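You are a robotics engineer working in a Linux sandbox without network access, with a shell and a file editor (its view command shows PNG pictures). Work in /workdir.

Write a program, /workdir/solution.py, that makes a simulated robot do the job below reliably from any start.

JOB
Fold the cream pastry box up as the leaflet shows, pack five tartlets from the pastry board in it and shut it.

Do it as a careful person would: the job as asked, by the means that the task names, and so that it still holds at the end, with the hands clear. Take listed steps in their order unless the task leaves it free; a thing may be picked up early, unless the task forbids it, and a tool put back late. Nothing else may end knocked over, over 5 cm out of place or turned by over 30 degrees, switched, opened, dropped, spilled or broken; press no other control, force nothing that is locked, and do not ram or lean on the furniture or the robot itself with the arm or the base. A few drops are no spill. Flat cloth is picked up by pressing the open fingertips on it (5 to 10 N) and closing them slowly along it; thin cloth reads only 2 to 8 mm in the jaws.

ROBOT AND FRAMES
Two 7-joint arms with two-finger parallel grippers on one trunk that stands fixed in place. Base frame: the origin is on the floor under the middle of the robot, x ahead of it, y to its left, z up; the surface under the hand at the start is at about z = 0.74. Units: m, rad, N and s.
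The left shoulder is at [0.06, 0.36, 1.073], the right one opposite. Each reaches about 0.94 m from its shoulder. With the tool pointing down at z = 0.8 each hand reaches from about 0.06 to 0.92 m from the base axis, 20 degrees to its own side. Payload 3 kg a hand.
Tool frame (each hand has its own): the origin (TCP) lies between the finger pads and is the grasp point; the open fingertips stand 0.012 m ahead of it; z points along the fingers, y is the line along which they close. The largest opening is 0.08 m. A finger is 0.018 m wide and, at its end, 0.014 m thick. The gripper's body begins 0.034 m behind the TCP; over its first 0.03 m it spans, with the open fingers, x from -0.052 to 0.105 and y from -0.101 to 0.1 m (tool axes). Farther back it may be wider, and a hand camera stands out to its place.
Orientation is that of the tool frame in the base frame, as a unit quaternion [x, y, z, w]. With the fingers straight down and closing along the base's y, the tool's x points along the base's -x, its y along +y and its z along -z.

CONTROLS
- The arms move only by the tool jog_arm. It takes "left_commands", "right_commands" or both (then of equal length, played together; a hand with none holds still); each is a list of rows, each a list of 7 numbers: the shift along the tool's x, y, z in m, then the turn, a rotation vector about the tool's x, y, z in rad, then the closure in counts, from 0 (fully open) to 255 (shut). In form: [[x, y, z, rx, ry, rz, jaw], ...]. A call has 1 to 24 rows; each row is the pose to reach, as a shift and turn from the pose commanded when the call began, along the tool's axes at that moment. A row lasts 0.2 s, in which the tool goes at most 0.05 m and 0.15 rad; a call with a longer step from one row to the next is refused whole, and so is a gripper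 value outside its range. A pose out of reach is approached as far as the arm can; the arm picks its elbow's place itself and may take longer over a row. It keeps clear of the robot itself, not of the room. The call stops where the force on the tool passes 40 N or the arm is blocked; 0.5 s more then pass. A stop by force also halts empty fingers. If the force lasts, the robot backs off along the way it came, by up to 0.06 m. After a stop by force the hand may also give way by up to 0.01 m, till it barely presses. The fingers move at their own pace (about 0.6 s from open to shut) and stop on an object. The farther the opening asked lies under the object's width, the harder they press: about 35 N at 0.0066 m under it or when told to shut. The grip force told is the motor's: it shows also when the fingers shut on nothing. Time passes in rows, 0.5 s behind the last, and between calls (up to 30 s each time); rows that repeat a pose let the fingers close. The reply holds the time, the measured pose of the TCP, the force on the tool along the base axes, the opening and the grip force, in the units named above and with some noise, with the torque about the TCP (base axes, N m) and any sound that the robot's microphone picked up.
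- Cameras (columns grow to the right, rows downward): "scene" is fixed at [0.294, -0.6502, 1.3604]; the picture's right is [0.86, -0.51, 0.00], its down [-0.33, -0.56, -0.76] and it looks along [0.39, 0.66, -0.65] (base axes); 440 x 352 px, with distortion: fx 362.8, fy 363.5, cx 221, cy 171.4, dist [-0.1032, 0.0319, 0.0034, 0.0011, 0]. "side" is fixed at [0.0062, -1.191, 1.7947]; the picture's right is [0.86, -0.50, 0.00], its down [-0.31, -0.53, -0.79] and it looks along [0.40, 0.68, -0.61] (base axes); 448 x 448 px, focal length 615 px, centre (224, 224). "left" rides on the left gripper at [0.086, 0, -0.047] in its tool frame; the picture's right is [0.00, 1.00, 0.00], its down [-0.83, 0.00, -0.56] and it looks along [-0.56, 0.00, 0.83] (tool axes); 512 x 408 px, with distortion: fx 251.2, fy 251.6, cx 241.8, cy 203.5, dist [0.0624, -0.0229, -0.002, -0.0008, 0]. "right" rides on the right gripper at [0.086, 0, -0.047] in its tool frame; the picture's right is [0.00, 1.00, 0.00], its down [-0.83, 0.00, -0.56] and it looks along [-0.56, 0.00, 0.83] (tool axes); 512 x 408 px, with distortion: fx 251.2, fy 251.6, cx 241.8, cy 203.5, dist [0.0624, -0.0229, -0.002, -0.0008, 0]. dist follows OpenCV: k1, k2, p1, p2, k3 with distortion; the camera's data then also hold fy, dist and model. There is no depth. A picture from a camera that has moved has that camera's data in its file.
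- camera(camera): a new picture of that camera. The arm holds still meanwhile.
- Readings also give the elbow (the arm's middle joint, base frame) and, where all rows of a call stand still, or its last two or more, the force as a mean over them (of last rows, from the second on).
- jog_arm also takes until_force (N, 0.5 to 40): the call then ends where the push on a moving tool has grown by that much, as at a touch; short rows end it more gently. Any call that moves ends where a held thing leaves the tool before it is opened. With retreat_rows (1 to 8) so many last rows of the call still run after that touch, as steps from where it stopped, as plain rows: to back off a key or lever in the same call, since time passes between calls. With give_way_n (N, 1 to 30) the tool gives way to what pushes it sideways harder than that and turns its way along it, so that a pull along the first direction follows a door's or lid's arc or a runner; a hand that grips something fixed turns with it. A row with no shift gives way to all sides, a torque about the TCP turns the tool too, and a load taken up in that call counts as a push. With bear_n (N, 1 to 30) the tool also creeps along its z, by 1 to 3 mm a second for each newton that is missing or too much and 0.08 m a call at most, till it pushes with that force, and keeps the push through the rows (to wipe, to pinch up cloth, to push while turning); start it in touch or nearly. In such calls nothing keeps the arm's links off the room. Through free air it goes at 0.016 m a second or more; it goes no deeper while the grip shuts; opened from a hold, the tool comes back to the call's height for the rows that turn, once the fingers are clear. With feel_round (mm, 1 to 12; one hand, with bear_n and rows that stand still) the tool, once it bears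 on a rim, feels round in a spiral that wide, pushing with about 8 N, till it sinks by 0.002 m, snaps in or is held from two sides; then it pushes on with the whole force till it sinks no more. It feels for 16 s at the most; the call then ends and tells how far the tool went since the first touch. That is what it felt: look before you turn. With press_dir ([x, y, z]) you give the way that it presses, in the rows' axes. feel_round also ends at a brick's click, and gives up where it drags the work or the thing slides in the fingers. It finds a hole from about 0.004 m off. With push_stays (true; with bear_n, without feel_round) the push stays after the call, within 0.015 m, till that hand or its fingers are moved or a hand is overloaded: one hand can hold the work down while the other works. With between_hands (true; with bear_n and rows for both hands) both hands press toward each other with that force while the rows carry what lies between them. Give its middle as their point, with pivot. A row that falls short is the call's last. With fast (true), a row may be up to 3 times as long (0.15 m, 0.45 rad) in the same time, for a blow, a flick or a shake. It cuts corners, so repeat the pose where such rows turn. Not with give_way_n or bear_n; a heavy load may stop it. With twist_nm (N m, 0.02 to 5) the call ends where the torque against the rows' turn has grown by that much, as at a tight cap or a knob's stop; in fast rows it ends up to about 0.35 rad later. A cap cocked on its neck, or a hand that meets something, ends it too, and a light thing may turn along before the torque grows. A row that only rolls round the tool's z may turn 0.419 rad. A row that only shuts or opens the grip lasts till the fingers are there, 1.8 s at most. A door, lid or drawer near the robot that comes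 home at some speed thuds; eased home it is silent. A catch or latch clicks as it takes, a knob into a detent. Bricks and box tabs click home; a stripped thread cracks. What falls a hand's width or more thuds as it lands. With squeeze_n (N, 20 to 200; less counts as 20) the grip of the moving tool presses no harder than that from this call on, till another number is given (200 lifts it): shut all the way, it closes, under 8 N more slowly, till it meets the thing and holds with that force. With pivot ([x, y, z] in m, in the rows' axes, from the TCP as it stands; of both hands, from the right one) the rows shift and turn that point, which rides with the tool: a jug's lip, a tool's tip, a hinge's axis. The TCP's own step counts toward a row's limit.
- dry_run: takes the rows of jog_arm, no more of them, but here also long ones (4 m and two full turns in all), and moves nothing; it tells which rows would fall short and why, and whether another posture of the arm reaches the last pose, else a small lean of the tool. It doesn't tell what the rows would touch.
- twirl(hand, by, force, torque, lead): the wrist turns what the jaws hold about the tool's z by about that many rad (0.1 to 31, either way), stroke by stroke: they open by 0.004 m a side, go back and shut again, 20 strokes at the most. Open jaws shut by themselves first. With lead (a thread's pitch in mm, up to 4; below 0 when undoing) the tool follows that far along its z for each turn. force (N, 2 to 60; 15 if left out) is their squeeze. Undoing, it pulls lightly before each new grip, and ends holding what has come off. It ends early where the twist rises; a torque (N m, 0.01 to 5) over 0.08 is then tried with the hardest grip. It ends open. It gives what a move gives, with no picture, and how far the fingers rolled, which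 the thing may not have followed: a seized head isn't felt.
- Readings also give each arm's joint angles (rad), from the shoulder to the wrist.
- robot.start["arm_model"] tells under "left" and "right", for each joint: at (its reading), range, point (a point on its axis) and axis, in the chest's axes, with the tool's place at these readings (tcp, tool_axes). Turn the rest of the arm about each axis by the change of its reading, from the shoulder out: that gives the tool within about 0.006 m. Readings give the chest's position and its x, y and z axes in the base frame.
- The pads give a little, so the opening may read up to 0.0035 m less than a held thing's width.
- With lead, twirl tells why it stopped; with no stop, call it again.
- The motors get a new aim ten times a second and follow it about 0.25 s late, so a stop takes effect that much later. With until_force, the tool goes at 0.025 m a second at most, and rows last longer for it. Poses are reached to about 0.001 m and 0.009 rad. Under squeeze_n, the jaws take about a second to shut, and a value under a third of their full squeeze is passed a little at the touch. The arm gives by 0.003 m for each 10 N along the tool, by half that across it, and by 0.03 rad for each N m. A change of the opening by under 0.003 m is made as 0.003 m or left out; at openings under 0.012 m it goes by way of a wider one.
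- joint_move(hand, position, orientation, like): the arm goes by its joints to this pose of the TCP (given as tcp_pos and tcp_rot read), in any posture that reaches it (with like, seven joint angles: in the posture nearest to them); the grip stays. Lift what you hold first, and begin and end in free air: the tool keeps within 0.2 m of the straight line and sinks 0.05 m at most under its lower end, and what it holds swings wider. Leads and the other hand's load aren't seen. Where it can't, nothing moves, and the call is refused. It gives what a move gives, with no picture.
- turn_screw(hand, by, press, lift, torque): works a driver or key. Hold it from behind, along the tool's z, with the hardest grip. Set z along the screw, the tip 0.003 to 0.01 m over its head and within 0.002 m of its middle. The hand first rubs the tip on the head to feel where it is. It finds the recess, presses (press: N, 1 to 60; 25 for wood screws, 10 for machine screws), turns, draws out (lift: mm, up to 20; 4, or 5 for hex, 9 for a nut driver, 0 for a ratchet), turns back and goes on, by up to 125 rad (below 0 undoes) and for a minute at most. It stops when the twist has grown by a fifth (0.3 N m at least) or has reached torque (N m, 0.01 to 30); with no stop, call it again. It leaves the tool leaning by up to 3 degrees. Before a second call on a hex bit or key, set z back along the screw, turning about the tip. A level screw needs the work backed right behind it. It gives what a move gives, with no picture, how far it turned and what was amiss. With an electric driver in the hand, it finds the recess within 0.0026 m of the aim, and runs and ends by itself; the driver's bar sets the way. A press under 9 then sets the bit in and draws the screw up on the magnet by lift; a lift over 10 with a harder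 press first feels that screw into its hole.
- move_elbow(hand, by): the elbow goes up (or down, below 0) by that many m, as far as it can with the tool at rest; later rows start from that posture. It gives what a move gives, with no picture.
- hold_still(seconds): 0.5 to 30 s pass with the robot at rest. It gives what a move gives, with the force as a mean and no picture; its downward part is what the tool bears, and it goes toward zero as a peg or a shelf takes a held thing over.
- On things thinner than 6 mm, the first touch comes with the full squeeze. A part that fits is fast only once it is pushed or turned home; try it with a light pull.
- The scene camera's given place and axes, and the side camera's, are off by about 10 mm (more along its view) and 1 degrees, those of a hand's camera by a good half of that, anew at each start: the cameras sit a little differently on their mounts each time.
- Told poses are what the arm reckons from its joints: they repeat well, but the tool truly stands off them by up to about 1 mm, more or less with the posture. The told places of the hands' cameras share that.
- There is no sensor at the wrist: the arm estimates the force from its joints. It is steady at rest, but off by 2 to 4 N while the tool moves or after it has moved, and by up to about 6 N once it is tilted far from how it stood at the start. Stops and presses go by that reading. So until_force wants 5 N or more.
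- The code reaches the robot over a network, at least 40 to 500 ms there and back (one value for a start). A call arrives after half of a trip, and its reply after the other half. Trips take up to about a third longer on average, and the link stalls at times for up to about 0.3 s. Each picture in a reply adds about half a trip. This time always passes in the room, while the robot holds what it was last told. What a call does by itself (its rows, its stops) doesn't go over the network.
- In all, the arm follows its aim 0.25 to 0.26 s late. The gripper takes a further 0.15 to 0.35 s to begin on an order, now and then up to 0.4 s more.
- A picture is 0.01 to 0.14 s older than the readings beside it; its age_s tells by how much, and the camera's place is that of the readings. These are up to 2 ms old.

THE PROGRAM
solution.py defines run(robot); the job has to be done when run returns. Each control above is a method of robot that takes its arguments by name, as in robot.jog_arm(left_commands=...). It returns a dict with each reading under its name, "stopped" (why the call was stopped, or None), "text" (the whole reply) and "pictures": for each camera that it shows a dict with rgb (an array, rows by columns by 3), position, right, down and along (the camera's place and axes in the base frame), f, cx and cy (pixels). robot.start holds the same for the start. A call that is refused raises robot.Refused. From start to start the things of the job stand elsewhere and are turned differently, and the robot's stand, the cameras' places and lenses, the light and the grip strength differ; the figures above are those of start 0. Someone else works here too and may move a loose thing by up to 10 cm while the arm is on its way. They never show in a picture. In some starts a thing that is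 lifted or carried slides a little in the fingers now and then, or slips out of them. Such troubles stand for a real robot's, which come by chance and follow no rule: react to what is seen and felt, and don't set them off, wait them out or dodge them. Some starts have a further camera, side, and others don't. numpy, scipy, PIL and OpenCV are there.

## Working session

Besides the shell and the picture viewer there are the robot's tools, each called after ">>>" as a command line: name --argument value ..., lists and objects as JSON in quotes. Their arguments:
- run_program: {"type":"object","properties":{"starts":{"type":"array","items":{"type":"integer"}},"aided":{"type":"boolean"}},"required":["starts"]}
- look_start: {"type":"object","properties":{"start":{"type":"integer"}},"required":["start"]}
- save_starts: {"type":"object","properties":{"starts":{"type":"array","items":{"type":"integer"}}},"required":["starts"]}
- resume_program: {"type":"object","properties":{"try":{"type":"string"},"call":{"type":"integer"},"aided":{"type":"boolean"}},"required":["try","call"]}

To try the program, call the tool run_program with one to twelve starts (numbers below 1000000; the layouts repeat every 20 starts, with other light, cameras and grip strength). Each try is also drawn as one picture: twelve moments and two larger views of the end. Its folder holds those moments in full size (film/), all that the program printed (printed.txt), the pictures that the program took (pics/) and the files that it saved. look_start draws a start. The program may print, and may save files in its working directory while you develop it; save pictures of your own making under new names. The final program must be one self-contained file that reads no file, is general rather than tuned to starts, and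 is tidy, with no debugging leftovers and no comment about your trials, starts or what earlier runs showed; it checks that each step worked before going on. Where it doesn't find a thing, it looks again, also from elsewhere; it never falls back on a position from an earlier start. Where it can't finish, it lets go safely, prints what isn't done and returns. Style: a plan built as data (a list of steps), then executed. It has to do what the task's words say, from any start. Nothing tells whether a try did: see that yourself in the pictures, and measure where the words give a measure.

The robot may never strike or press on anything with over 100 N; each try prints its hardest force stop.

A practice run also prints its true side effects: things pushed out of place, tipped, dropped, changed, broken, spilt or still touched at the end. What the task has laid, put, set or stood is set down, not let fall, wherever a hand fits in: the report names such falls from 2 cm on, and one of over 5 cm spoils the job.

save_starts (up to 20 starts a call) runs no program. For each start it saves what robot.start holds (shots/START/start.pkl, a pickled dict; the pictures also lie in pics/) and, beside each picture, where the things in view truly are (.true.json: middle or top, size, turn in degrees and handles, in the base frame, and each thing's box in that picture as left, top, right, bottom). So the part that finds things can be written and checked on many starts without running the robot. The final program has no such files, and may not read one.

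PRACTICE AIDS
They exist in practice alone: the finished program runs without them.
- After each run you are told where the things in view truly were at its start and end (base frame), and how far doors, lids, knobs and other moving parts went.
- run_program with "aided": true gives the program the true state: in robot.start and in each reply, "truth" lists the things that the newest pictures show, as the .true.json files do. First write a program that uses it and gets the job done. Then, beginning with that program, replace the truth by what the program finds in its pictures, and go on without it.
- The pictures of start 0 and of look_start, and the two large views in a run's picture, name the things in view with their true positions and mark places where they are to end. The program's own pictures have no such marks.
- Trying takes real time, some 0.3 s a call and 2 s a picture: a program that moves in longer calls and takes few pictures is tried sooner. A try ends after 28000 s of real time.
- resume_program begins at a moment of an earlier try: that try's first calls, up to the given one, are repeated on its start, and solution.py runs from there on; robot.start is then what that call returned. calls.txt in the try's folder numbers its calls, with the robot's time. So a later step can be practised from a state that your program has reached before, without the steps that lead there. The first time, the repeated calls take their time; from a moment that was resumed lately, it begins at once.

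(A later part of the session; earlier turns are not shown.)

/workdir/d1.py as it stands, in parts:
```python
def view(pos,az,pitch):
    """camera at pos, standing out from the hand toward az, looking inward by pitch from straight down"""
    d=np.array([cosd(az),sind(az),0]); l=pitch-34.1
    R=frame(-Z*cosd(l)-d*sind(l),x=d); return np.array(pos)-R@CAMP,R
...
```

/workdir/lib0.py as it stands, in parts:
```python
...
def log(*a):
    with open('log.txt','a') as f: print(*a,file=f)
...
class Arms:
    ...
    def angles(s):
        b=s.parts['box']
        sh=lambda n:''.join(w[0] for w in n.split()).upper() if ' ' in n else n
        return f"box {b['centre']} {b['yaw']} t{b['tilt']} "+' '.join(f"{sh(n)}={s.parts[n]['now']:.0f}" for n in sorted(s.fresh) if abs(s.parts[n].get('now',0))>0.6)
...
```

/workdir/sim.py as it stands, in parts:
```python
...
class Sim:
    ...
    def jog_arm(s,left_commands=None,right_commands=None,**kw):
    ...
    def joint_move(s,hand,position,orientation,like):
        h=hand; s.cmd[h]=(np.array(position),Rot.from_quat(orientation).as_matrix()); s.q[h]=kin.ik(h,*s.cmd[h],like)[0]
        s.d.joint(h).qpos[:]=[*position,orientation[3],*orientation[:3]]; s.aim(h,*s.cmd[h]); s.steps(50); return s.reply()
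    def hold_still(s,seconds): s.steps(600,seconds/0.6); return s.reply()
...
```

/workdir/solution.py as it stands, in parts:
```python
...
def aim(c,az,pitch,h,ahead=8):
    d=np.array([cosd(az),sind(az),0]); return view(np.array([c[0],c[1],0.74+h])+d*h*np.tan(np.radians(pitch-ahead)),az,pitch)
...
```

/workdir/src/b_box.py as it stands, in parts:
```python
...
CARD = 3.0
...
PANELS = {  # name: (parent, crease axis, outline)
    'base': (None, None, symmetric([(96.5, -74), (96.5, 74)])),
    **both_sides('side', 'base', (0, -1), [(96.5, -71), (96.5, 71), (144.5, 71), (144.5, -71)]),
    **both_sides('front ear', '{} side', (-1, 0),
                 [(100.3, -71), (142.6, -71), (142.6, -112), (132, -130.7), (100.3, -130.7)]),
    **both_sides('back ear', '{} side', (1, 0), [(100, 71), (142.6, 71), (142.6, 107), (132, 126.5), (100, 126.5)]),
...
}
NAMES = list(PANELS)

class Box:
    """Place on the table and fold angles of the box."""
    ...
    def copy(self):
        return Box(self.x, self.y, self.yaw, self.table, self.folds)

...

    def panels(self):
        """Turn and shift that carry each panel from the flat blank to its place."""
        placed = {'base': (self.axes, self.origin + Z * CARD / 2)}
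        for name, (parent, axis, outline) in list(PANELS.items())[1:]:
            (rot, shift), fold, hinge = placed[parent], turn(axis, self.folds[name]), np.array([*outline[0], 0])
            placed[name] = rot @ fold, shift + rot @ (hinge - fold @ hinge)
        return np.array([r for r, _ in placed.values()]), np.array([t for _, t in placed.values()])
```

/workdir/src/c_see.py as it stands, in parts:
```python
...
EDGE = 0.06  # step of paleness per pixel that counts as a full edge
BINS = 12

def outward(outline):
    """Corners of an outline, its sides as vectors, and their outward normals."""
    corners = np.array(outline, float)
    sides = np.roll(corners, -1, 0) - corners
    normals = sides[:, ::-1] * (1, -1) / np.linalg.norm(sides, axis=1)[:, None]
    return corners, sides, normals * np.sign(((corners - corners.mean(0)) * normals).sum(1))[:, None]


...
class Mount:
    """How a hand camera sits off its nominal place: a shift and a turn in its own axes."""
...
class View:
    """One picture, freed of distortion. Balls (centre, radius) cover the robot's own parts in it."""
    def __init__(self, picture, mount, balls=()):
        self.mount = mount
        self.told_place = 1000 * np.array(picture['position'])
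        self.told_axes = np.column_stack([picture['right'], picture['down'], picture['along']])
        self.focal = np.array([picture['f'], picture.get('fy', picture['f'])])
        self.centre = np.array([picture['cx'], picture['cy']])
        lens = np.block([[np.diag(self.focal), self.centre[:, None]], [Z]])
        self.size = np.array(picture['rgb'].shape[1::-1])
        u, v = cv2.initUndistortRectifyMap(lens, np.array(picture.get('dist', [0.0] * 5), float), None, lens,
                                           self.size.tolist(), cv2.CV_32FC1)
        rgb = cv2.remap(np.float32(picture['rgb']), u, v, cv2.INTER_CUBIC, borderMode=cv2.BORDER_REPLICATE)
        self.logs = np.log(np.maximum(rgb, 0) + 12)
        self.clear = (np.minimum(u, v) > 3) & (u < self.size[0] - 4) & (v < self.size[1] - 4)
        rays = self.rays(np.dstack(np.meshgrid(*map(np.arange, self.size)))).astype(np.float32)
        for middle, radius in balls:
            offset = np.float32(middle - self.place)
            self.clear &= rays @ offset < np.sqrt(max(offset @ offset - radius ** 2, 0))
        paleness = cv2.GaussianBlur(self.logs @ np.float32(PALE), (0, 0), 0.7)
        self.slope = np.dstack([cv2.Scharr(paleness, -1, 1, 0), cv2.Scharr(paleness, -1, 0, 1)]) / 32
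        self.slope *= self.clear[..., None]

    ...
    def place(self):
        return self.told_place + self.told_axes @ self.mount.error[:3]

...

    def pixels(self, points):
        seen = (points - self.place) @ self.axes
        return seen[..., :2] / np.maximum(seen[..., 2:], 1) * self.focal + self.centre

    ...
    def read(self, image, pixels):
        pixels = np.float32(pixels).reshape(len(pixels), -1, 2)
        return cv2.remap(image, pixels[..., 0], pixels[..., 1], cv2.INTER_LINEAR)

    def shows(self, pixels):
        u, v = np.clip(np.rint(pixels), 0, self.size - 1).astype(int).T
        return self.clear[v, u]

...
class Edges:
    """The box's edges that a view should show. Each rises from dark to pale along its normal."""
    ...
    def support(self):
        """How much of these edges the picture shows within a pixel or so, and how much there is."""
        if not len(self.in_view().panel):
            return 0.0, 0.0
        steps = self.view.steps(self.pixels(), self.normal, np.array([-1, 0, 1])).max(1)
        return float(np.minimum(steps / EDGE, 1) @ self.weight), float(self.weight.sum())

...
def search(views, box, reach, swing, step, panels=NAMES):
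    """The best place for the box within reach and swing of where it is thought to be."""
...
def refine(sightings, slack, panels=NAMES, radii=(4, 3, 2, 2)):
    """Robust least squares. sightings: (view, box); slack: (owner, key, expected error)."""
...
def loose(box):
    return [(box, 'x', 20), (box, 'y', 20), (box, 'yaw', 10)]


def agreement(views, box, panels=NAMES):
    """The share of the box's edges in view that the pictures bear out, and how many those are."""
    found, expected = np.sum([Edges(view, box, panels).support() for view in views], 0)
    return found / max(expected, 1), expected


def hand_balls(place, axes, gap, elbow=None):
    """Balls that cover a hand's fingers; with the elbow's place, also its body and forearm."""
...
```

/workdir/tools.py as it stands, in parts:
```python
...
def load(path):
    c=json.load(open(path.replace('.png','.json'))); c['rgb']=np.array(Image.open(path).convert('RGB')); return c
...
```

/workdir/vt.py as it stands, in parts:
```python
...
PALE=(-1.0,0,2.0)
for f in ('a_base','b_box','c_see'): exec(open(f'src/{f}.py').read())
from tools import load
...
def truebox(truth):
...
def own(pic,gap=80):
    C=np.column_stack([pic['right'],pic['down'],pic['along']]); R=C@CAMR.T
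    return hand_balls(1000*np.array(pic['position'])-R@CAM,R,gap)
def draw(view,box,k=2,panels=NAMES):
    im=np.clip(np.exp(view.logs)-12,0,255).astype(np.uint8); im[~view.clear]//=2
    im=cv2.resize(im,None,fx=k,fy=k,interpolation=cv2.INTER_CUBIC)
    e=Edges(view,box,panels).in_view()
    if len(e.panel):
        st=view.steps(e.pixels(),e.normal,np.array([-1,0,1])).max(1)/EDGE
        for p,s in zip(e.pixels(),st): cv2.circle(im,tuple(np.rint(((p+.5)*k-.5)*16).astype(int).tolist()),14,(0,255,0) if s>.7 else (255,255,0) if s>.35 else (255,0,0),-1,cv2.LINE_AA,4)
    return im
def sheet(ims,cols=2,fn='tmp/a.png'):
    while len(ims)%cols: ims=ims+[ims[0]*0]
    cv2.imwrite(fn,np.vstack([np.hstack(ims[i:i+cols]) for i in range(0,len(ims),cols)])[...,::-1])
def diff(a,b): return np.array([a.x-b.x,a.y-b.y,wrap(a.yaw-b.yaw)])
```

```bash
cd /workdir; cat > src/a_base.py <<'EOF'
"""Folds a pastry box from its flat blank, packs five tartlets in it and shuts it.

Lengths are in mm and angles in degrees. PLAN, at the end, lists the steps; after each one the
hand cameras measure where the box stands and at what angles its creases rest.
"""
from collections import namedtuple

import cv2
import numpy as np
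from scipy.spatial.transform import Rotation

X, Y, Z = np.eye(3)
HANDS = ('left', 'right')
TIP = 12.0  # the fingertips stand this far ahead of the TCP
PAD = 8.5  # half a finger's width

Pose = namedtuple('Pose', 'at axes gap')


class Failed(Exception):
    """A step went wrong; it may be tried again."""


def sin(angle):
    return np.sin(np.radians(angle))


def cos(angle):
    return np.cos(np.radians(angle))


def wrap(angle):
    return (angle + 180) % 360 - 180


def norm(vector):
    return float(np.linalg.norm(vector))


def heading(angle):
    return np.array([cos(angle), sin(angle), 0])


def bearing(vector):
    return np.degrees(np.arctan2(vector[1], vector[0]))


def turn(axis, angle):
    """Rotation matrix about a unit axis."""
    cross = np.array([[0, -axis[2], axis[1]], [axis[2], 0, -axis[0]], [-axis[1], axis[0], 0]])
    return np.eye(3) + sin(angle) * cross + (1 - cos(angle)) * cross @ cross


def leaning(side, lean):
    """Axes of a tool that points down, its camera toward side and its body leaned that way."""
    x, z = side * cos(lean) - Z * sin(lean), -Z * cos(lean) - side * sin(lean)
    return np.column_stack([x, np.cross(z, x), z])


def shifted(pose, shift):
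    return pose._replace(at=pose.at + shift)
EOF
python3 - <<'EOF'
p='/workdir/src/b_box.py'; s=open(p).read()
s=s[:s.index("    def panels(self):")]+'''    def world(self, point):
        return self.origin + self.axes @ point

    def local(self, point):
        return (point - self.origin) @ self.axes

    def panels(self):
        """Turn and shift that carry each panel from the flat blank to its place."""
        placed = {'base': (self.axes, self.origin + Z * CARD / 2)}
        for name, (parent, axis, outline) in list(PANELS.items())[1:]:
            (rot, shift), fold, hinge = placed[parent], turn(axis, self.folds[name]), np.array([*outline[0], 0])
            placed[name] = rot @ fold, shift + rot @ (hinge - fold @ hinge)
        return np.array([r for r, _ in placed.values()]), np.array([t for _, t in placed.values()])

    def pose(self, point, side, gap=80, lean=0, across=X, tilt=0, pad=0):
        """A hand with its camera toward side, its jaws along across and the lowest point of its tips at point.

        The point lies midway between the fingers, or with pad = 1 or -1 on the pad toward or against across.
        tilt rolls the hand so that the finger toward across rises.
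        """
        roll = turn(np.cross(across, Z), tilt)
        axes = roll @ leaning(side, lean)
        tcp = np.array(point, float) - roll @ across * pad * gap / 2 - axes[:, 2] * TIP + Z * PAD * abs(sin(lean))
        return Pose(self.world(tcp), self.axes @ axes, gap)

    def corner(self, point, side, gap=80, lean=0):
        """A hand leaned toward side, with the corner of its tips that leads away from side at point."""
        return self.pose(point + side * PAD * cos(lean) - Z * 2 * PAD * sin(lean), side, gap, lean)

    def turned(self, pose, point, axis, angle):
        rot, point = turn(self.axes @ axis, angle), self.world(point)
        return Pose(point + rot @ (pose.at - point), rot @ pose.axes, pose.gap)


def on_panel(reach, angle):
    """Distance from the crease and height of a point on the outer face of a panel that is raised by angle."""
    return reach * cos(angle) + CARD / 2 * sin(angle), CARD / 2 * (1 - cos(angle)) + reach * sin(angle)


def on_inner_wall(top, inner, reach):
    """y and z of a point on the inner wall's outer face, with the front wall upright."""
    point = np.array([-74, 49.5]) + 7 * np.array([sin(top), cos(top)])
    angle = top + inner
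    return point + reach * np.array([sin(angle), cos(angle)]) + CARD / 2 * np.array([-cos(angle), sin(angle)])


def on_lid(back, lid, reach, off=CARD / 2):
    """A point on the lid's outer face, with the back wall's and the lid's creases at these angles."""
    angle = back + lid
    return (74 * Y + CARD / 2 * Z + 48 * (Y * cos(back) + Z * sin(back))
            + reach * (Y * cos(angle) + Z * sin(angle)) + off * (Y * sin(angle) - Z * cos(angle)))


def on_flap(lid, flap, reach):
    """A point on the flap's outer face, with the back wall upright."""
    angle = lid + flap
    return on_lid(90, lid, 138, 0) + reach * (Z * cos(angle) - Y * sin(angle)) + CARD / 2 * (
        Y * cos(angle) + Z * sin(angle))
'''
open(p,'w').write(s)
EOF
cat >> src/c_see.py <<'EOF'


def family(names):
    """These panels and all that hang on them."""
    found = set(names)
    for name, (parent, _, _) in PANELS.items():
        found |= {name} if parent in found else set()
    return [name for name in NAMES if name in found]


def scan(views, box, name, angles):
    """Sets one crease to the angle that the pictures bear out best."""
    before, merits = box.folds[name], []
    panels = family([name])
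    for box.folds[name] in angles:
        found, expected = np.sum([Edges(view, box, panels).support() for view in views], 0)
        merits.append(found - 0.4 * expected - 0.03 * abs(box.folds[name] - before))
    box.folds[name] = float(angles[np.argmax(merits)])


def locate(views, guess, changed, reach, swing):
    """The box near guess as the views show it; the creases in changed may stand at any angle."""
    steady = [name for name in NAMES if name not in family(changed)]
    box = search(views, guess, reach, swing, 9, steady) if reach > 20 else guess
    box = search(views, box, 15, 5, 3, steady)
    sightings = [(view, box) for view in views]
    refine(sightings, loose(box), steady)
    bent = [name for name in CREASES if name in changed or box.folds[name] > 2]
    for name in bent:
        scan(views, box, name, np.arange(0, 112, 3) if name in changed else box.folds[name] + np.arange(-12, 13, 3))
    refine(sightings, loose(box) + [(box, name, 3) for name in bent], radii=(3, 2, 2))
    return box
EOF
sed -i "s/^NAMES = list(PANELS)/NAMES = list(PANELS)\nCREASES = [name for name in NAMES[1:] if 'tab' not in name]/" src/b_box.py
sed -i "s/^BINS = 12/BINS = 12  # directions of edges told apart/; s/^EDGE = 0.06.*/PALE = (-1.0, 0.0, 2.0)  # weights of log red, green and blue in which card outshines wood and its own cut edges\n&/" src/c_see.py
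cat > src/d_table.py <<'EOF'


# ---------------------------------------------------------------------------
# Seeing the table's edge, the pastry board and the tartlets
# ---------------------------------------------------------------------------

BOARD = (160, 250, 12)
TARTLET_RADIUS, TARTLET_HEIGHT = 25, 18
WARM = (1.0, 0.0, -1.0)  # weights of log red, green and blue: pastry is warmer than wood, and wood than the floor


def from_above(view, weights, xs, ys, height):
    """A colour as it would lie on a level plane, by x and y; NaN where the view doesn't show it."""
    pixels = view.pixels(np.dstack([*np.meshgrid(xs, ys, indexing='ij'), np.full((len(xs), len(ys)), height)]))
    values = view.read(view.logs @ np.float32(weights), pixels)
    return np.where(view.read(np.float32(view.clear), pixels) > 0.99, values, np.nan)


def find_table_edge(view, table):
    """x of the table's near edge, where the grey floor gives way to wood."""
    xs = np.arange(300, 640, 2)
    warmth = from_above(view, WARM, xs, np.arange(-480, 200, 4), table)
    rise = np.nan_to_num(warmth[10:] - warmth[:-10])
    rises = np.clip(rise / 0.15, -1, 1).mean(1)
    if rises.max() < 0.3:
        raise Failed("the table's edge is not to be seen")
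    return float(xs[5:-5][rises > 0.85 * rises.max()].mean())


def find_tartlets(view, level):
    """Middles of the tartlets that stand at this level."""
    top, xs, ys = level + TARTLET_HEIGHT, np.arange(350, 950, 2), np.arange(-450, 600, 2)
    warmth = from_above(view, WARM, xs, ys, top)
    shown = ~np.isnan(warmth)
    radii = np.hypot(*np.mgrid[-18:19, -18:19]) * 2
    disc, ring = radii < TARTLET_RADIUS - 1, (radii > TARTLET_RADIUS + 2) & (radii < TARTLET_RADIUS + 10)
    warm = np.clip((np.nan_to_num(warmth) - np.nanmedian(warmth) - 0.2) / 0.3, 0, 1)
    inside, outside, whole = (cv2.filter2D(np.float32(image), -1, np.float32(shape / shape.sum()))
                              for image, shape in ((warm, disc), (warm, ring), (shown, disc)))
    merit, found = (inside - outside) * (whole > 0.9) * (inside > 0.6), []
    while merit.max() > 0.3:
        i, j = np.unravel_index(merit.argmax(), merit.shape)
        near = np.hypot(*np.meshgrid(xs - xs[i], ys - ys[j], indexing='ij'))
        best = np.argwhere((merit > 0.95 * merit[i, j]) & (near < 10))
        middle = np.array([xs[best[:, 0]].mean(), ys[best[:, 1]].mean(), top])
        slant = (middle - view.place) * (1, 1, 0) / (view.place[2] - top)
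        wall = max(TARTLET_HEIGHT * norm(slant) - 6, 0)  # how far its tapered wall shows beside its rim
        found.append(middle - Z * TARTLET_HEIGHT + slant / (norm(slant) + 1e-9) * wall / 2)
        merit[near < 40] = 0
    return found


def find_board(view, tartlets):
    """Corners of the pastry board under these tartlets: a rectangle that is lighter than its surroundings."""
    middle, light = np.mean(tartlets, 0), view.logs[..., 0].copy()
    corners = np.array([(-1, -1), (1, -1), (1, 1), (-1, 1)]) * BOARD[:2] / 2
    rim = np.array([(*(corner + side * share), 0, *normal, 0) for corner, side, normal in zip(*outward(corners))
                    for share in np.linspace(0.05, 0.95, 12)])
    places = middle + [(x, y, 0) for x in range(-48, 49, 4) for y in range(-48, 49, 4)]
    merits = []
    for yaw in range(0, 180, 3):
        inner, outer = (view.read(light, view.pixels(places[:, None] + (rim[:, :3] + d * rim[:, 3:]) @ turn(Z, -yaw)))
                        for d in (-5, 5))
        merits.append(np.clip((inner - outer) / 0.15, -1, 1).mean(1))
    i, j = np.unravel_index(np.argmax(merits), np.shape(merits))
    if merits[i][j] < 0.4:
        raise Failed('the pastry board is not to be seen')
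    return places[j, :2] + corners @ turn(Z, -3 * i)[:2, :2]
EOF
sed -i "s/^PALE=.*//; s/for f in ('a_base','b_box','c_see')/for f in ('a_base','b_box','c_see','d_table')/" vt.py
cat > v3.py <<'EOF'
exec(open('vt.py').read())
def things(st):
    T=[]
    for f in glob.glob(f'shots/{st%20}/pics/*.true.json'): T+=json.load(open(f))['things']
    return T
for d in sorted(glob.glob('runs/054_start*')):
    st=int(d.split('start')[1]); T=things(st); tb=truebox(T); tt=np.array(list({tuple(t['centre']) for t in T if t['name']=='tartlet'}))*1000
    v=View(p:=load(d+'/pics/002_right.png'),Mount(),own(p)); t=time.time()
    b=locate([v],Box(640,-150,180,740),[],240,180); out=[st,diff(b,tb),np.round(agreement([v],b),2)]
    try: out.append(round(find_table_edge(v,740)))
    except Failed as e: out.append(e)
    fl=glob.glob(d+'/pics/003_left.png')
    if fl: v=View(p:=load(fl[0]),Mount(),own(p))
    ts=find_tartlets(v,752); out.append(np.round([np.linalg.norm(tt[:,:2]-x[:2],axis=1).min() for x in ts]))
    try:
        c=find_board(v,ts); bd=[t for t in T if t['name']=='pastry board']
        out+=[round(c[:,1].min()),c.mean(0)-np.array(bd[0]['centre'][:2])*1000 if bd else '']
    except Failed as e: out.append(e)
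    print(*out,len(fl),f'{time.time()-t:.1f}')
EOF
python3 v3.py
```

```text
21 [-5.29 -4.32 -0.45] [  0.96 410.97] 406 [ 28.   2.   5.   1.   3. 549.  41.] the pastry board is not to be seen 0 1.1
22 [0.07 2.01 0.64] [  0.89 408.32] 462 [ 3. 16.  4. 18.] 116 [-3.86 -1.39] 0 1.3
24 [5.64 2.37 0.03] [  0.94 404.77] 468 [ 6. 20.  6.  8. 14. 37.] -23 [ 4.38 -3.96] 0 1.4
26 [-1.69  3.3  -0.46] [  0.95 397.77] 506 [16. 16. 14. 17. 14. 31. 26. 26.] 44  0 1.3
28 [-11.06  -3.79   0.83] [  0.95 377.98] 447 [535.  28.  14.  39.  39.  51.] the pastry board is not to be seen 0 1.2
29 [-4.48  0.61  0.19] [  0.86 403.97] 504 [10. 12. 11. 29. 30.] 47 [ -9.98 -15.65] 0 1.3
31 [-6.27  3.66  0.09] [  0.94 369.72] 502 [10.  9.  8.  9.  7.] 64  0 1.3
32 [ 7.21 -0.64  0.1 ] [  0.96 372.9 ] 515 [21. 14. 23.  9. 47. 40.] -37  0 1.3
35 [ 3.69 -0.19 -0.11] [  0.95 378.4 ] 510 [23. 20. 45. 17. 20. 25.] 143  0 1.3
36 [-0.21  1.63  0.09] [  0.86 413.85] 411 [ 6.  5.  6.  6.  6. 38. 37. 38.] 84 [-2.63 -2.59] 0 1.5
37 [-2.95 -3.31 -0.23] [  0.8  406.83] 459 [15. 11. 10. 12. 29. 47.] 152  0 1.5
39 [-10.2    2.74   0.38] [  0.72 408.02] 495 [18. 17. 19. 13. 45. 19. 25.] 62  0 1.3
```

```bash
cd /workdir; cat > v4.py <<'EOF'
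exec(open('vt.py').read())
ims=[]
for f in sorted(glob.glob('runs/055_start*/pics/003_left.png'))+['runs/050_start0/pics/213_left.png','runs/050_start0/pics/261_left.png']:
    v=View(p:=load(f),Mount(),own(p)); w=v.logs@np.float32(WARM); m=np.median(w[v.clear]); print(f,m,np.percentile(w[v.clear],[5,25,75,95,99,99.7]))
    ims.append(cv2.applyColorMap(np.uint8(np.clip(w/1.8,0,1)*255),cv2.COLORMAP_JET)[...,::-1])
sheet(ims,3)
EOF
python3 v4.py
```

```text
runs/055_start26/pics/003_left.png 0.2933464 [0.13 0.18 0.43 0.59 1.31 1.87]
runs/055_start29/pics/003_left.png 0.21542454 [0.09 0.13 0.35 0.5  1.21 1.74]
runs/055_start31/pics/003_left.png 0.16210604 [0.04 0.11 0.29 0.42 1.03 1.59]
runs/055_start36/pics/003_left.png 0.28750134 [0.09 0.17 0.36 0.57 1.25 1.75]
runs/050_start0/pics/213_left.png 0.4818306 [0.18 0.42 0.58 1.4  1.93 2.05]
runs/050_start0/pics/261_left.png 0.4741838 [0.24 0.37 0.74 1.56 1.89 2.  ]
```

View /workdir/tmp/a.png

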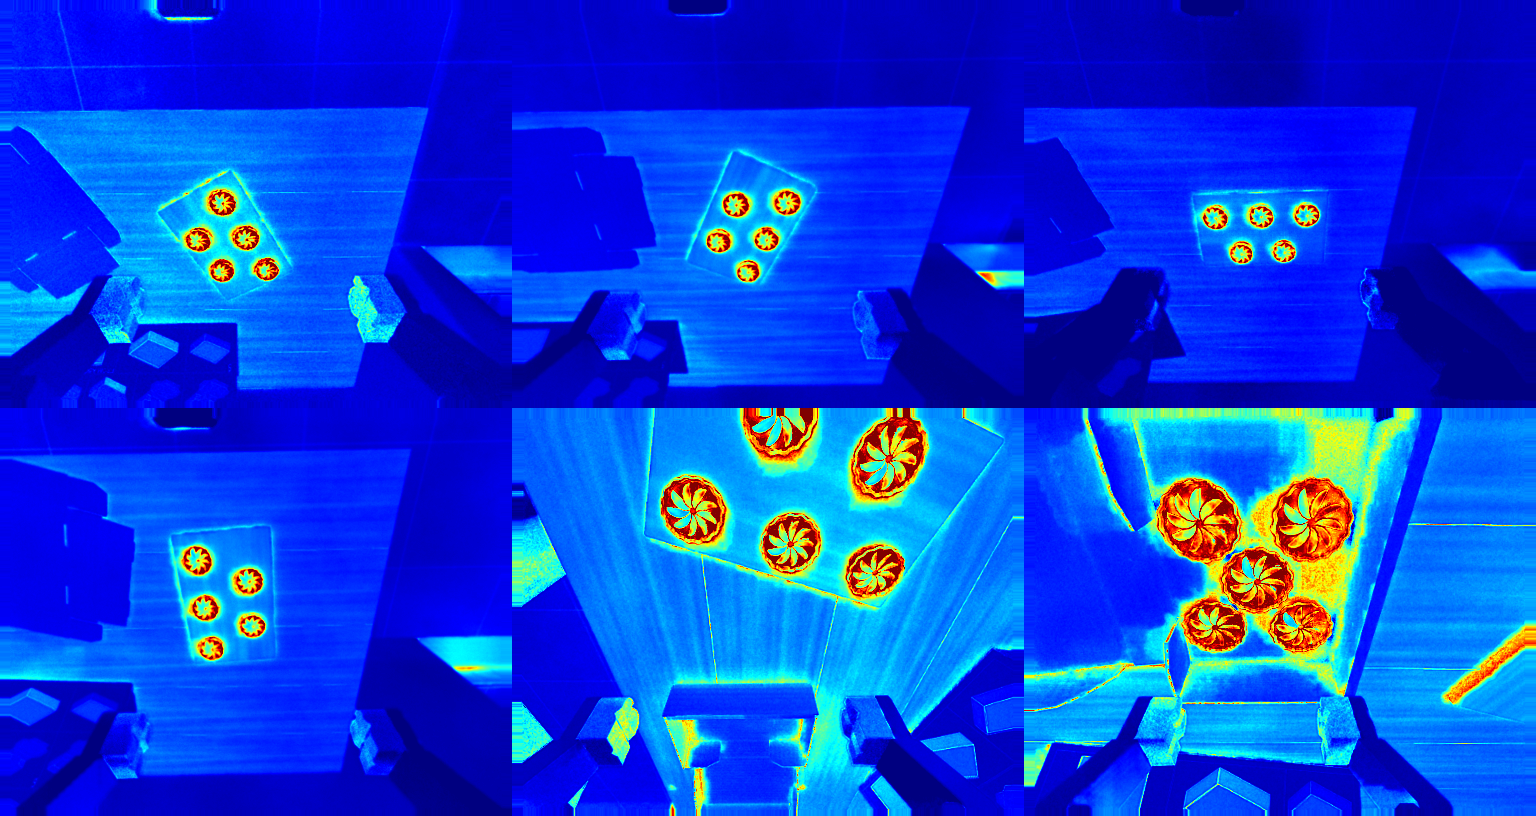

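```bash
cd /workdir; python3 - <<'EOF'
p='src/c_see.py'; s=open(p).read()
s=s.replace("""        rgb = cv2.remap(np.float32(picture['rgb']), u, v, cv2.INTER_CUBIC, borderMode=cv2.BORDER_REPLICATE)
        self.logs = np.log(np.maximum(rgb, 0) + 12)
""","""        self.rgb = cv2.remap(np.float32(picture['rgb']), u, v, cv2.INTER_CUBIC, borderMode=cv2.BORDER_REPLICATE)
""").replace("cv2.GaussianBlur(self.logs @ np.float32(PALE), (0, 0), 0.7)","cv2.GaussianBlur(self.colour(*PALE), (0, 0), 0.7)")
s=s.replace("""    def pixels(self, points):
        seen""","""    def colour(self, weights, floor):
        return np.log(np.maximum(self.rgb, 0) + floor) @ np.float32(weights)

    def pixels(self, points):
        seen""")
s=s.replace("PALE = (-1.0, 0.0, 2.0)  # weights of log red, green and blue in which card outshines wood and its own cut edges","""# Colours: weights of log red, green and blue, and a floor that keeps shadows from counting.
PALE = (-1, 0, 2), 12  # card is paler than wood and than its own cut edges
WARM = (1, 0, -1), 40  # pastry is warmer than wood, and wood than the floor
LIGHT = (1, 0, 0), 12  # the board is lighter than the table""")
open(p,'w').write(s)
p='src/d_table.py'; s=open(p).read()
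s=s.replace("WARM = (1.0, 0.0, -1.0)  # weights of log red, green and blue: pastry is warmer than wood, and wood than the floor\n","")
s=s.replace("def from_above(view, weights,","def from_above(view, colour,").replace("view.logs @ np.float32(weights)","view.colour(*colour)").replace("view.logs[..., 0].copy()","view.colour(*LIGHT)")
s=s.replace("np.clip(rise / 0.15, -1, 1)","np.clip(rise / 0.1, -1, 1)")
s=s.replace("np.nanmedian(warmth) - 0.2) / 0.3","np.nanmedian(warmth) - 0.25) / 0.3")
s=s.replace("disc, ring = radii < TARTLET_RADIUS - 1, (radii > TARTLET_RADIUS + 2) & (radii < TARTLET_RADIUS + 10)","disc, ring = np.abs(radii - TARTLET_RADIUS + 7) < 7, np.abs(radii - TARTLET_RADIUS - 5) < 4")
s=s.replace("np.arange(350, 950, 2), np.arange(-450, 600, 2)","np.arange(380, 920, 2), np.arange(-350, 560, 2)")
open(p,'w').write(s)
p='vt.py'; s=open(p).read()
s=s.replace("np.clip(np.exp(view.logs)-12,0,255)","np.clip(view.rgb,0,255)"); open(p,'w').write(s)
EOF
python3 v3.py; cat > v4.py <<'EOF'
exec(open('vt.py').read())
def things(st):
    T=[]
    for f in glob.glob(f'shots/{st%20}/pics/*.true.json'): T+=json.load(open(f))['things']
    return T
fs=[(f,int(f.split('start')[1][:2])) for f in sorted(glob.glob('runs/055_start*/pics/003_left.png'))]+[(f'shots/{n}/pics/000_left.png',n) for n in range(20)]+[('runs/050_start0/pics/213_left.png',0)]
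for f,st in fs:
    T=things(st); tt=np.array(list({tuple(t['centre']) for t in T if t['name']=='tartlet'}))*1000
    v=View(p:=load(f),Mount(),own(p)); ts=find_tartlets(v,752); n=v.shows(v.pixels(tt)).sum()
    out=[st,n,np.round([np.linalg.norm(tt[:,:2]-x[:2],axis=1).min() for x in ts])]
    if len(ts)==5:
        try:
            c=find_board(v,ts); bd=[t for t in T if t['name']=='pastry board']
            out+=[round(c[:,1].min()),c.mean(0)-np.array(bd[0]['centre'][:2])*1000 if bd else '']
        except Failed as e: out.append(e)
    print(*out)
v=View(p:=load('runs/050_start0/pics/261_left.png'),Mount(),own(p)); print(np.array(find_tartlets(v,743)))
EOF
python3 v4.py
```

```text
21 [-5.29 -4.32 -0.45] [  0.96 410.97] 406 [7. 4. 4. 7.] 105 [ -2.61 -11.63] 0 1.3
22 [0.07 2.01 0.64] [  0.89 408.32] 462 [3. 3. 3. 9.] 115 [-3.32 -1.85] 0 1.4
24 [5.64 2.37 0.03] [  0.94 404.77] 467 [6. 6. 5. 6. 4.] -22 [ 6.26 -3.57] 0 1.4
26 [-1.69  3.3  -0.46] [  0.95 397.77] 506 [ 8. 10. 13. 12.] 43  0 1.4
28 [-11.06  -3.79   0.83] [  0.95 377.98] 448 [16. 16.] 146 [-19.27  -8.82] 0 1.7
29 [-4.48  0.61  0.19] [  0.86 403.97] 504 [14. 15. 17. 17. 17.] 46 [-10.   -17.23] 0 1.3
31 [-6.27  3.66  0.09] [  0.94 369.72] 502 [6. 7. 7. 8. 7.] 64  0 1.3
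32 [ 7.21 -0.64  0.1 ] [  0.96 372.9 ] 515 [ 7.  9. 10.] -39  0 1.4
35 [ 3.69 -0.19 -0.11] [  0.95 378.4 ] 510 [19. 16. 16.] 144  0 1.3
36 [-0.21  1.63  0.09] [  0.86 413.85] 411 [2. 2. 3. 2. 3.] 85 [ 0.31 -1.81] 0 1.2
37 [-2.95 -3.31 -0.23] [  0.8  406.83] 458 [ 9.  8.  9. 10.] 152  0 1.4
39 [-10.2    2.74   0.38] [  0.72 408.02] 496 [11.  9. 14. 14. 12.] 63  0 1.5
26 5 [5. 5. 5. 7. 6.] 44 
29 5 [3. 3. 5. 4. 2.] 62 [ 0.58 -1.2 ]
31 5 [12. 12. 11. 11.  9.] 61 
36 5 [5. 4. 6. 6. 6.] 87 [5.34 6.56]
0 5 [ 9.  9. 10.  9. 11.] 110 
1 5 [3. 2. 1. 5. 3.] 120 [4.41 2.43]
2 5 [5. 5. 6. 6. 5.] 123 [-8.27  5.78]
3 5 [9. 7. 8. 8. 6.] 11 [-5.78  1.7 ]
4 5 [7. 8. 7. 6. 8.] -23 [-6.29 -3.92]
5 5 [11. 12.  4.  9.  9.] 169 
6 5 [6. 6. 7. 6. 6.] 37 
7 5 [8. 7. 6. 6. 6.] 4 [-3.01 -0.79]
8 5 [5. 7. 7. 6. 6.] 164 [-5.74  4.97]
9 5 [ 8.  9.  9.  8. 10.] 60 [-8.4   0.53]
10 5 [2. 1. 4. 3. 3.] 74 [-0.56 -7.28]
11 5 [10.  9. 12.  9.  6.] 62 
12 5 [5. 7. 5. 8. 7.] -33 
13 5 [10. 12.  9. 10. 12.] 118 
14 5 [8. 7. 8. 8. 9.] 186 
15 2 []
16 5 [10.  8. 13. 10. 12.] 88 [6.96 1.59]
17 5 [2. 2. 4. 4. 5.] 153 
18 5 [2. 2. 2. 2. 2.] 91 [-4.13 -0.  ]
19 1 []
0 4 [7. 6. 8. 8.]
[[ 632.16 -140.32  743.  ]
 [ 547.26 -141.25  743.  ]
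 [ 632.1   -69.01  743.  ]
 [ 546.    -71.    743.  ]
 [ 588.69 -105.11  743.  ]]
```

```bash
cd /workdir; cat > src/e_arms.py <<'EOF'


# ---------------------------------------------------------------------------
# Moving the arms
# ---------------------------------------------------------------------------

CAMERA = np.array([86, 0, -47]), 34.1  # a hand camera's place in the tool frame, and its slant
OUTWARD = {'left': Y, 'right': -Y}
SHOULDERS = {'left': np.array([60, 360, 0]), 'right': np.array([60, -360, 0])}
ELBOWS_OUT = {'left': [-0.19, 0.52, 0.75, 1.93, -0.46, 0.87, -0.77],
              'right': [-1.25, 0.65, 1.22, 2.11, -0.78, 0.94, -1.16]}


def gaze(eye, azimuth, pitch):
    """The hand whose camera is at eye, stands out toward azimuth and looks inward by pitch from straight down."""
    axes = leaning(heading(azimuth), pitch - CAMERA[1])
    return Pose(eye - axes @ CAMERA[0], axes, 80)


class Arms:
    """Plays paths of absolute poses, and keeps track of what each hand was last told."""

    def __init__(self, robot):
        self.robot, self.now = robot, robot.start
        self.aim = {hand: self.measured(hand) for hand in HANDS}

    def measured(self, hand):
        return Pose(1000 * np.array(self.now[f'{hand}_tcp_pos']),
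                    Rotation.from_quat(self.now[f'{hand}_tcp_rot']).as_matrix(), 1000 * self.now[f'{hand}_finger_gap'])

    def give(self, hand):
        """How far the hand is pushed off its aim."""
        return self.measured(hand).at - self.aim[hand].at

    def sync(self, hand):
        self.aim[hand] = self.measured(hand)._replace(gap=self.aim[hand].gap)

    def wait(self, seconds):
        self.now = self.robot.hold_still(seconds=seconds)

    def row(self, hand, pose):
        at, axes, _ = self.aim[hand]
        return [*((pose.at - at) @ axes / 1000).tolist(),
                *Rotation.from_matrix(axes.T @ pose.axes).as_rotvec().tolist(),
                float(np.clip(255 * (1 - pose.gap / 80), 0, 255))]

    def play(self, **paths):
        """One row for each pose; a hand with a shorter path waits at its end."""
        for _ in range(40):
            count = min(max(map(len, paths.values())), 24)
            parts = {hand: (path + path[-1:] * count)[:count] for hand, path in paths.items()}
            self.now = self.robot.jog_arm(**{f'{hand}_commands': [self.row(hand, pose) for pose in part]
                                             for hand, part in parts.items()})
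            self.aim.update({hand: part[-1] for hand, part in parts.items()})
            stopped = self.now['stopped']
            if stopped:
                for hand in paths:
                    self.sync(hand)
                if 'left the tool' not in stopped:
                    raise Failed(stopped)
                count = np.argmin([sum(norm(part[i].at - self.aim[hand].at) for hand, part in parts.items())
                                   for i in range(count)])
            elif any(norm(self.give(hand)) > 25 for hand in paths):
                raise Failed('a hand fell short')
            if count >= max(map(len, paths.values())):
                return
            paths = {hand: path[count:] or path[-1:] for hand, path in paths.items()}
            if stopped:
                paths = {hand: self.line(hand, path[:1], 12) + path[1:] for hand, path in paths.items()}
        raise Failed('a move keeps being stopped')

    def line(self, hand, way, step=45):
        """Rows that lead through the poses of way, at most step apart."""
        rows, last = [], self.aim[hand]
        for pose in way:
            spin = Rotation.from_matrix(last.axes.T @ pose.axes).as_rotvec()
            count = int(max(1, np.ceil(norm(pose.at - last.at) / step), np.ceil(norm(spin) / 0.14)))
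            rows += [Pose(last.at + (pose.at - last.at) * share,
                          last.axes @ Rotation.from_rotvec(spin * share).as_matrix(), pose.gap)
                     for share in np.arange(1, count + 1) / count]
            last = pose
        return rows

    def via(self, hand, way, step=45):
        self.play(**{hand: self.line(hand, way, step)})

    def route(self, hand, goal, safe):
        """Rows that go up to a safe height, across, and down to the goal, turning the way the wrist can."""
        start = self.aim[hand]
        up, over = (shifted(pose, Z * max(safe - pose.at[2], 0)) for pose in (start, goal))
        way = [up] if safe > start.at[2] else []
        middle = bearing(OUTWARD[hand]) + (20 if hand == 'left' else -20)
        first, last = (wrap(bearing(pose.axes[:, 0]) - middle) for pose in (start, goal))
        if abs(last - first) > 120:
            way.append(Pose((up.at + over.at) / 2, leaning(heading(middle + (first + last) / 2), 0), goal.gap))
        return self.line(hand, way + [over, goal])

    def touch(self, hand, depth):
        """Goes down till the hand meets something, by depth at most. Tells whether it did."""
        path = self.line(hand, [shifted(self.aim[hand], -Z * depth)], 3)
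        self.now = self.robot.jog_arm(until_force=8, **{f'{hand}_commands': [self.row(hand, pose) for pose in path]})
        self.sync(hand)
        return bool(self.now['stopped'])

    def elbow_out(self, hand, pose):
        self.now = self.robot.joint_move(hand=hand, position=(pose.at / 1000).tolist(), like=ELBOWS_OUT[hand],
                                         orientation=Rotation.from_matrix(pose.axes).as_quat().tolist())
        self.aim[hand] = pose._replace(gap=self.aim[hand].gap)

    def balls(self, seer):
        """What of the robot may stand in the picture of this hand's camera."""
        return [ball for hand in HANDS for ball in hand_balls(
            *self.measured(hand), None if hand == seer else 1000 * np.array(self.now[f'{hand}_elbow']))]
EOF
grep -h -B1 -A3 -i "short\|reach" runs/*/log.txt | grep -i "short\|reach" | cut -c1-330 | sed 's/.*|//' | sort | uniq -c | sort -rn | head -8; grep -h -i "stop" runs/*/log.txt | sed 's/.*\(stop\)/\1/I' | cut -c1-200 | sed 's/[0-9.]\+/N/g' | sort | uniq -c | sort -rn | head; grep -h -A12 "^def run" runs/027_start0/solution.py runs/018_start0/solution.py runs/048_start0/solution.py runs/050_start0/solution.py | cut -c1-200
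```

```text
      1  box [0.619, -0.219, 0.741] -164.0 t0  left hand out of reach, approached as far as the arm can: row 2 (row 2: the arm is stretched
      1  box [0.618, -0.22, 0.741] -166.0 t0  left hand out of reach, approached as far as the arm can: row 2 (row 2: the arm is stretched
      1  box [0.617, -0.22, 0.741] -169.0 t0  left hand out of reach, approached as far as the arm can: row 3 (row 3: the arm is stretched
     18 stop)
     13 stopped in row N (left hand): the held thing left the tool
      6 stops so far: N, the hardest at N N
      6 stop) (hand on the other arm)
def run(robot):
    J=Job(robot); A=J.A
    J.place((0.53,-0.205)); J.sides()
    J.ear('right',1,1); J.ear('right',-1,1)
    J.move(left=J.pose((0,-150,120),X,-Y,80,0),right=J.pose((0,135,120),X,Y,80,10)); J.look()
    J.hold('right',(0,110),X,Y,80,15,press=7)
    J.ear('left',1,-1,132); J.ear('left',-1,-1,132,lean=8)
    J.lift('right'); J.move(right=J.pose((0,36,100),X,Y,80,2),left=J.pose((0,-160,120),-Y,X,80,0))
    snap(robot,'ears')
--
def run(robot):
    J=Job(robot); A=J.A
    J.home('left'); J.home('right'); A.cam('scene'); J.look()
    J.place()
    J.move(right=J.park('right'))
--
def run(robot):
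    s=Job(robot); A=s.A
    for sx in(-1,1): s.look(); s.wing(sx)
    s.look(); s.flap(); s.shut(); A.cam('side'); A.cam('scene')
--
def run(robot):
    s=Job(robot); A=s.A
    s.pack(); s.shut(); A.cam('side'); A.cam('scene')
```

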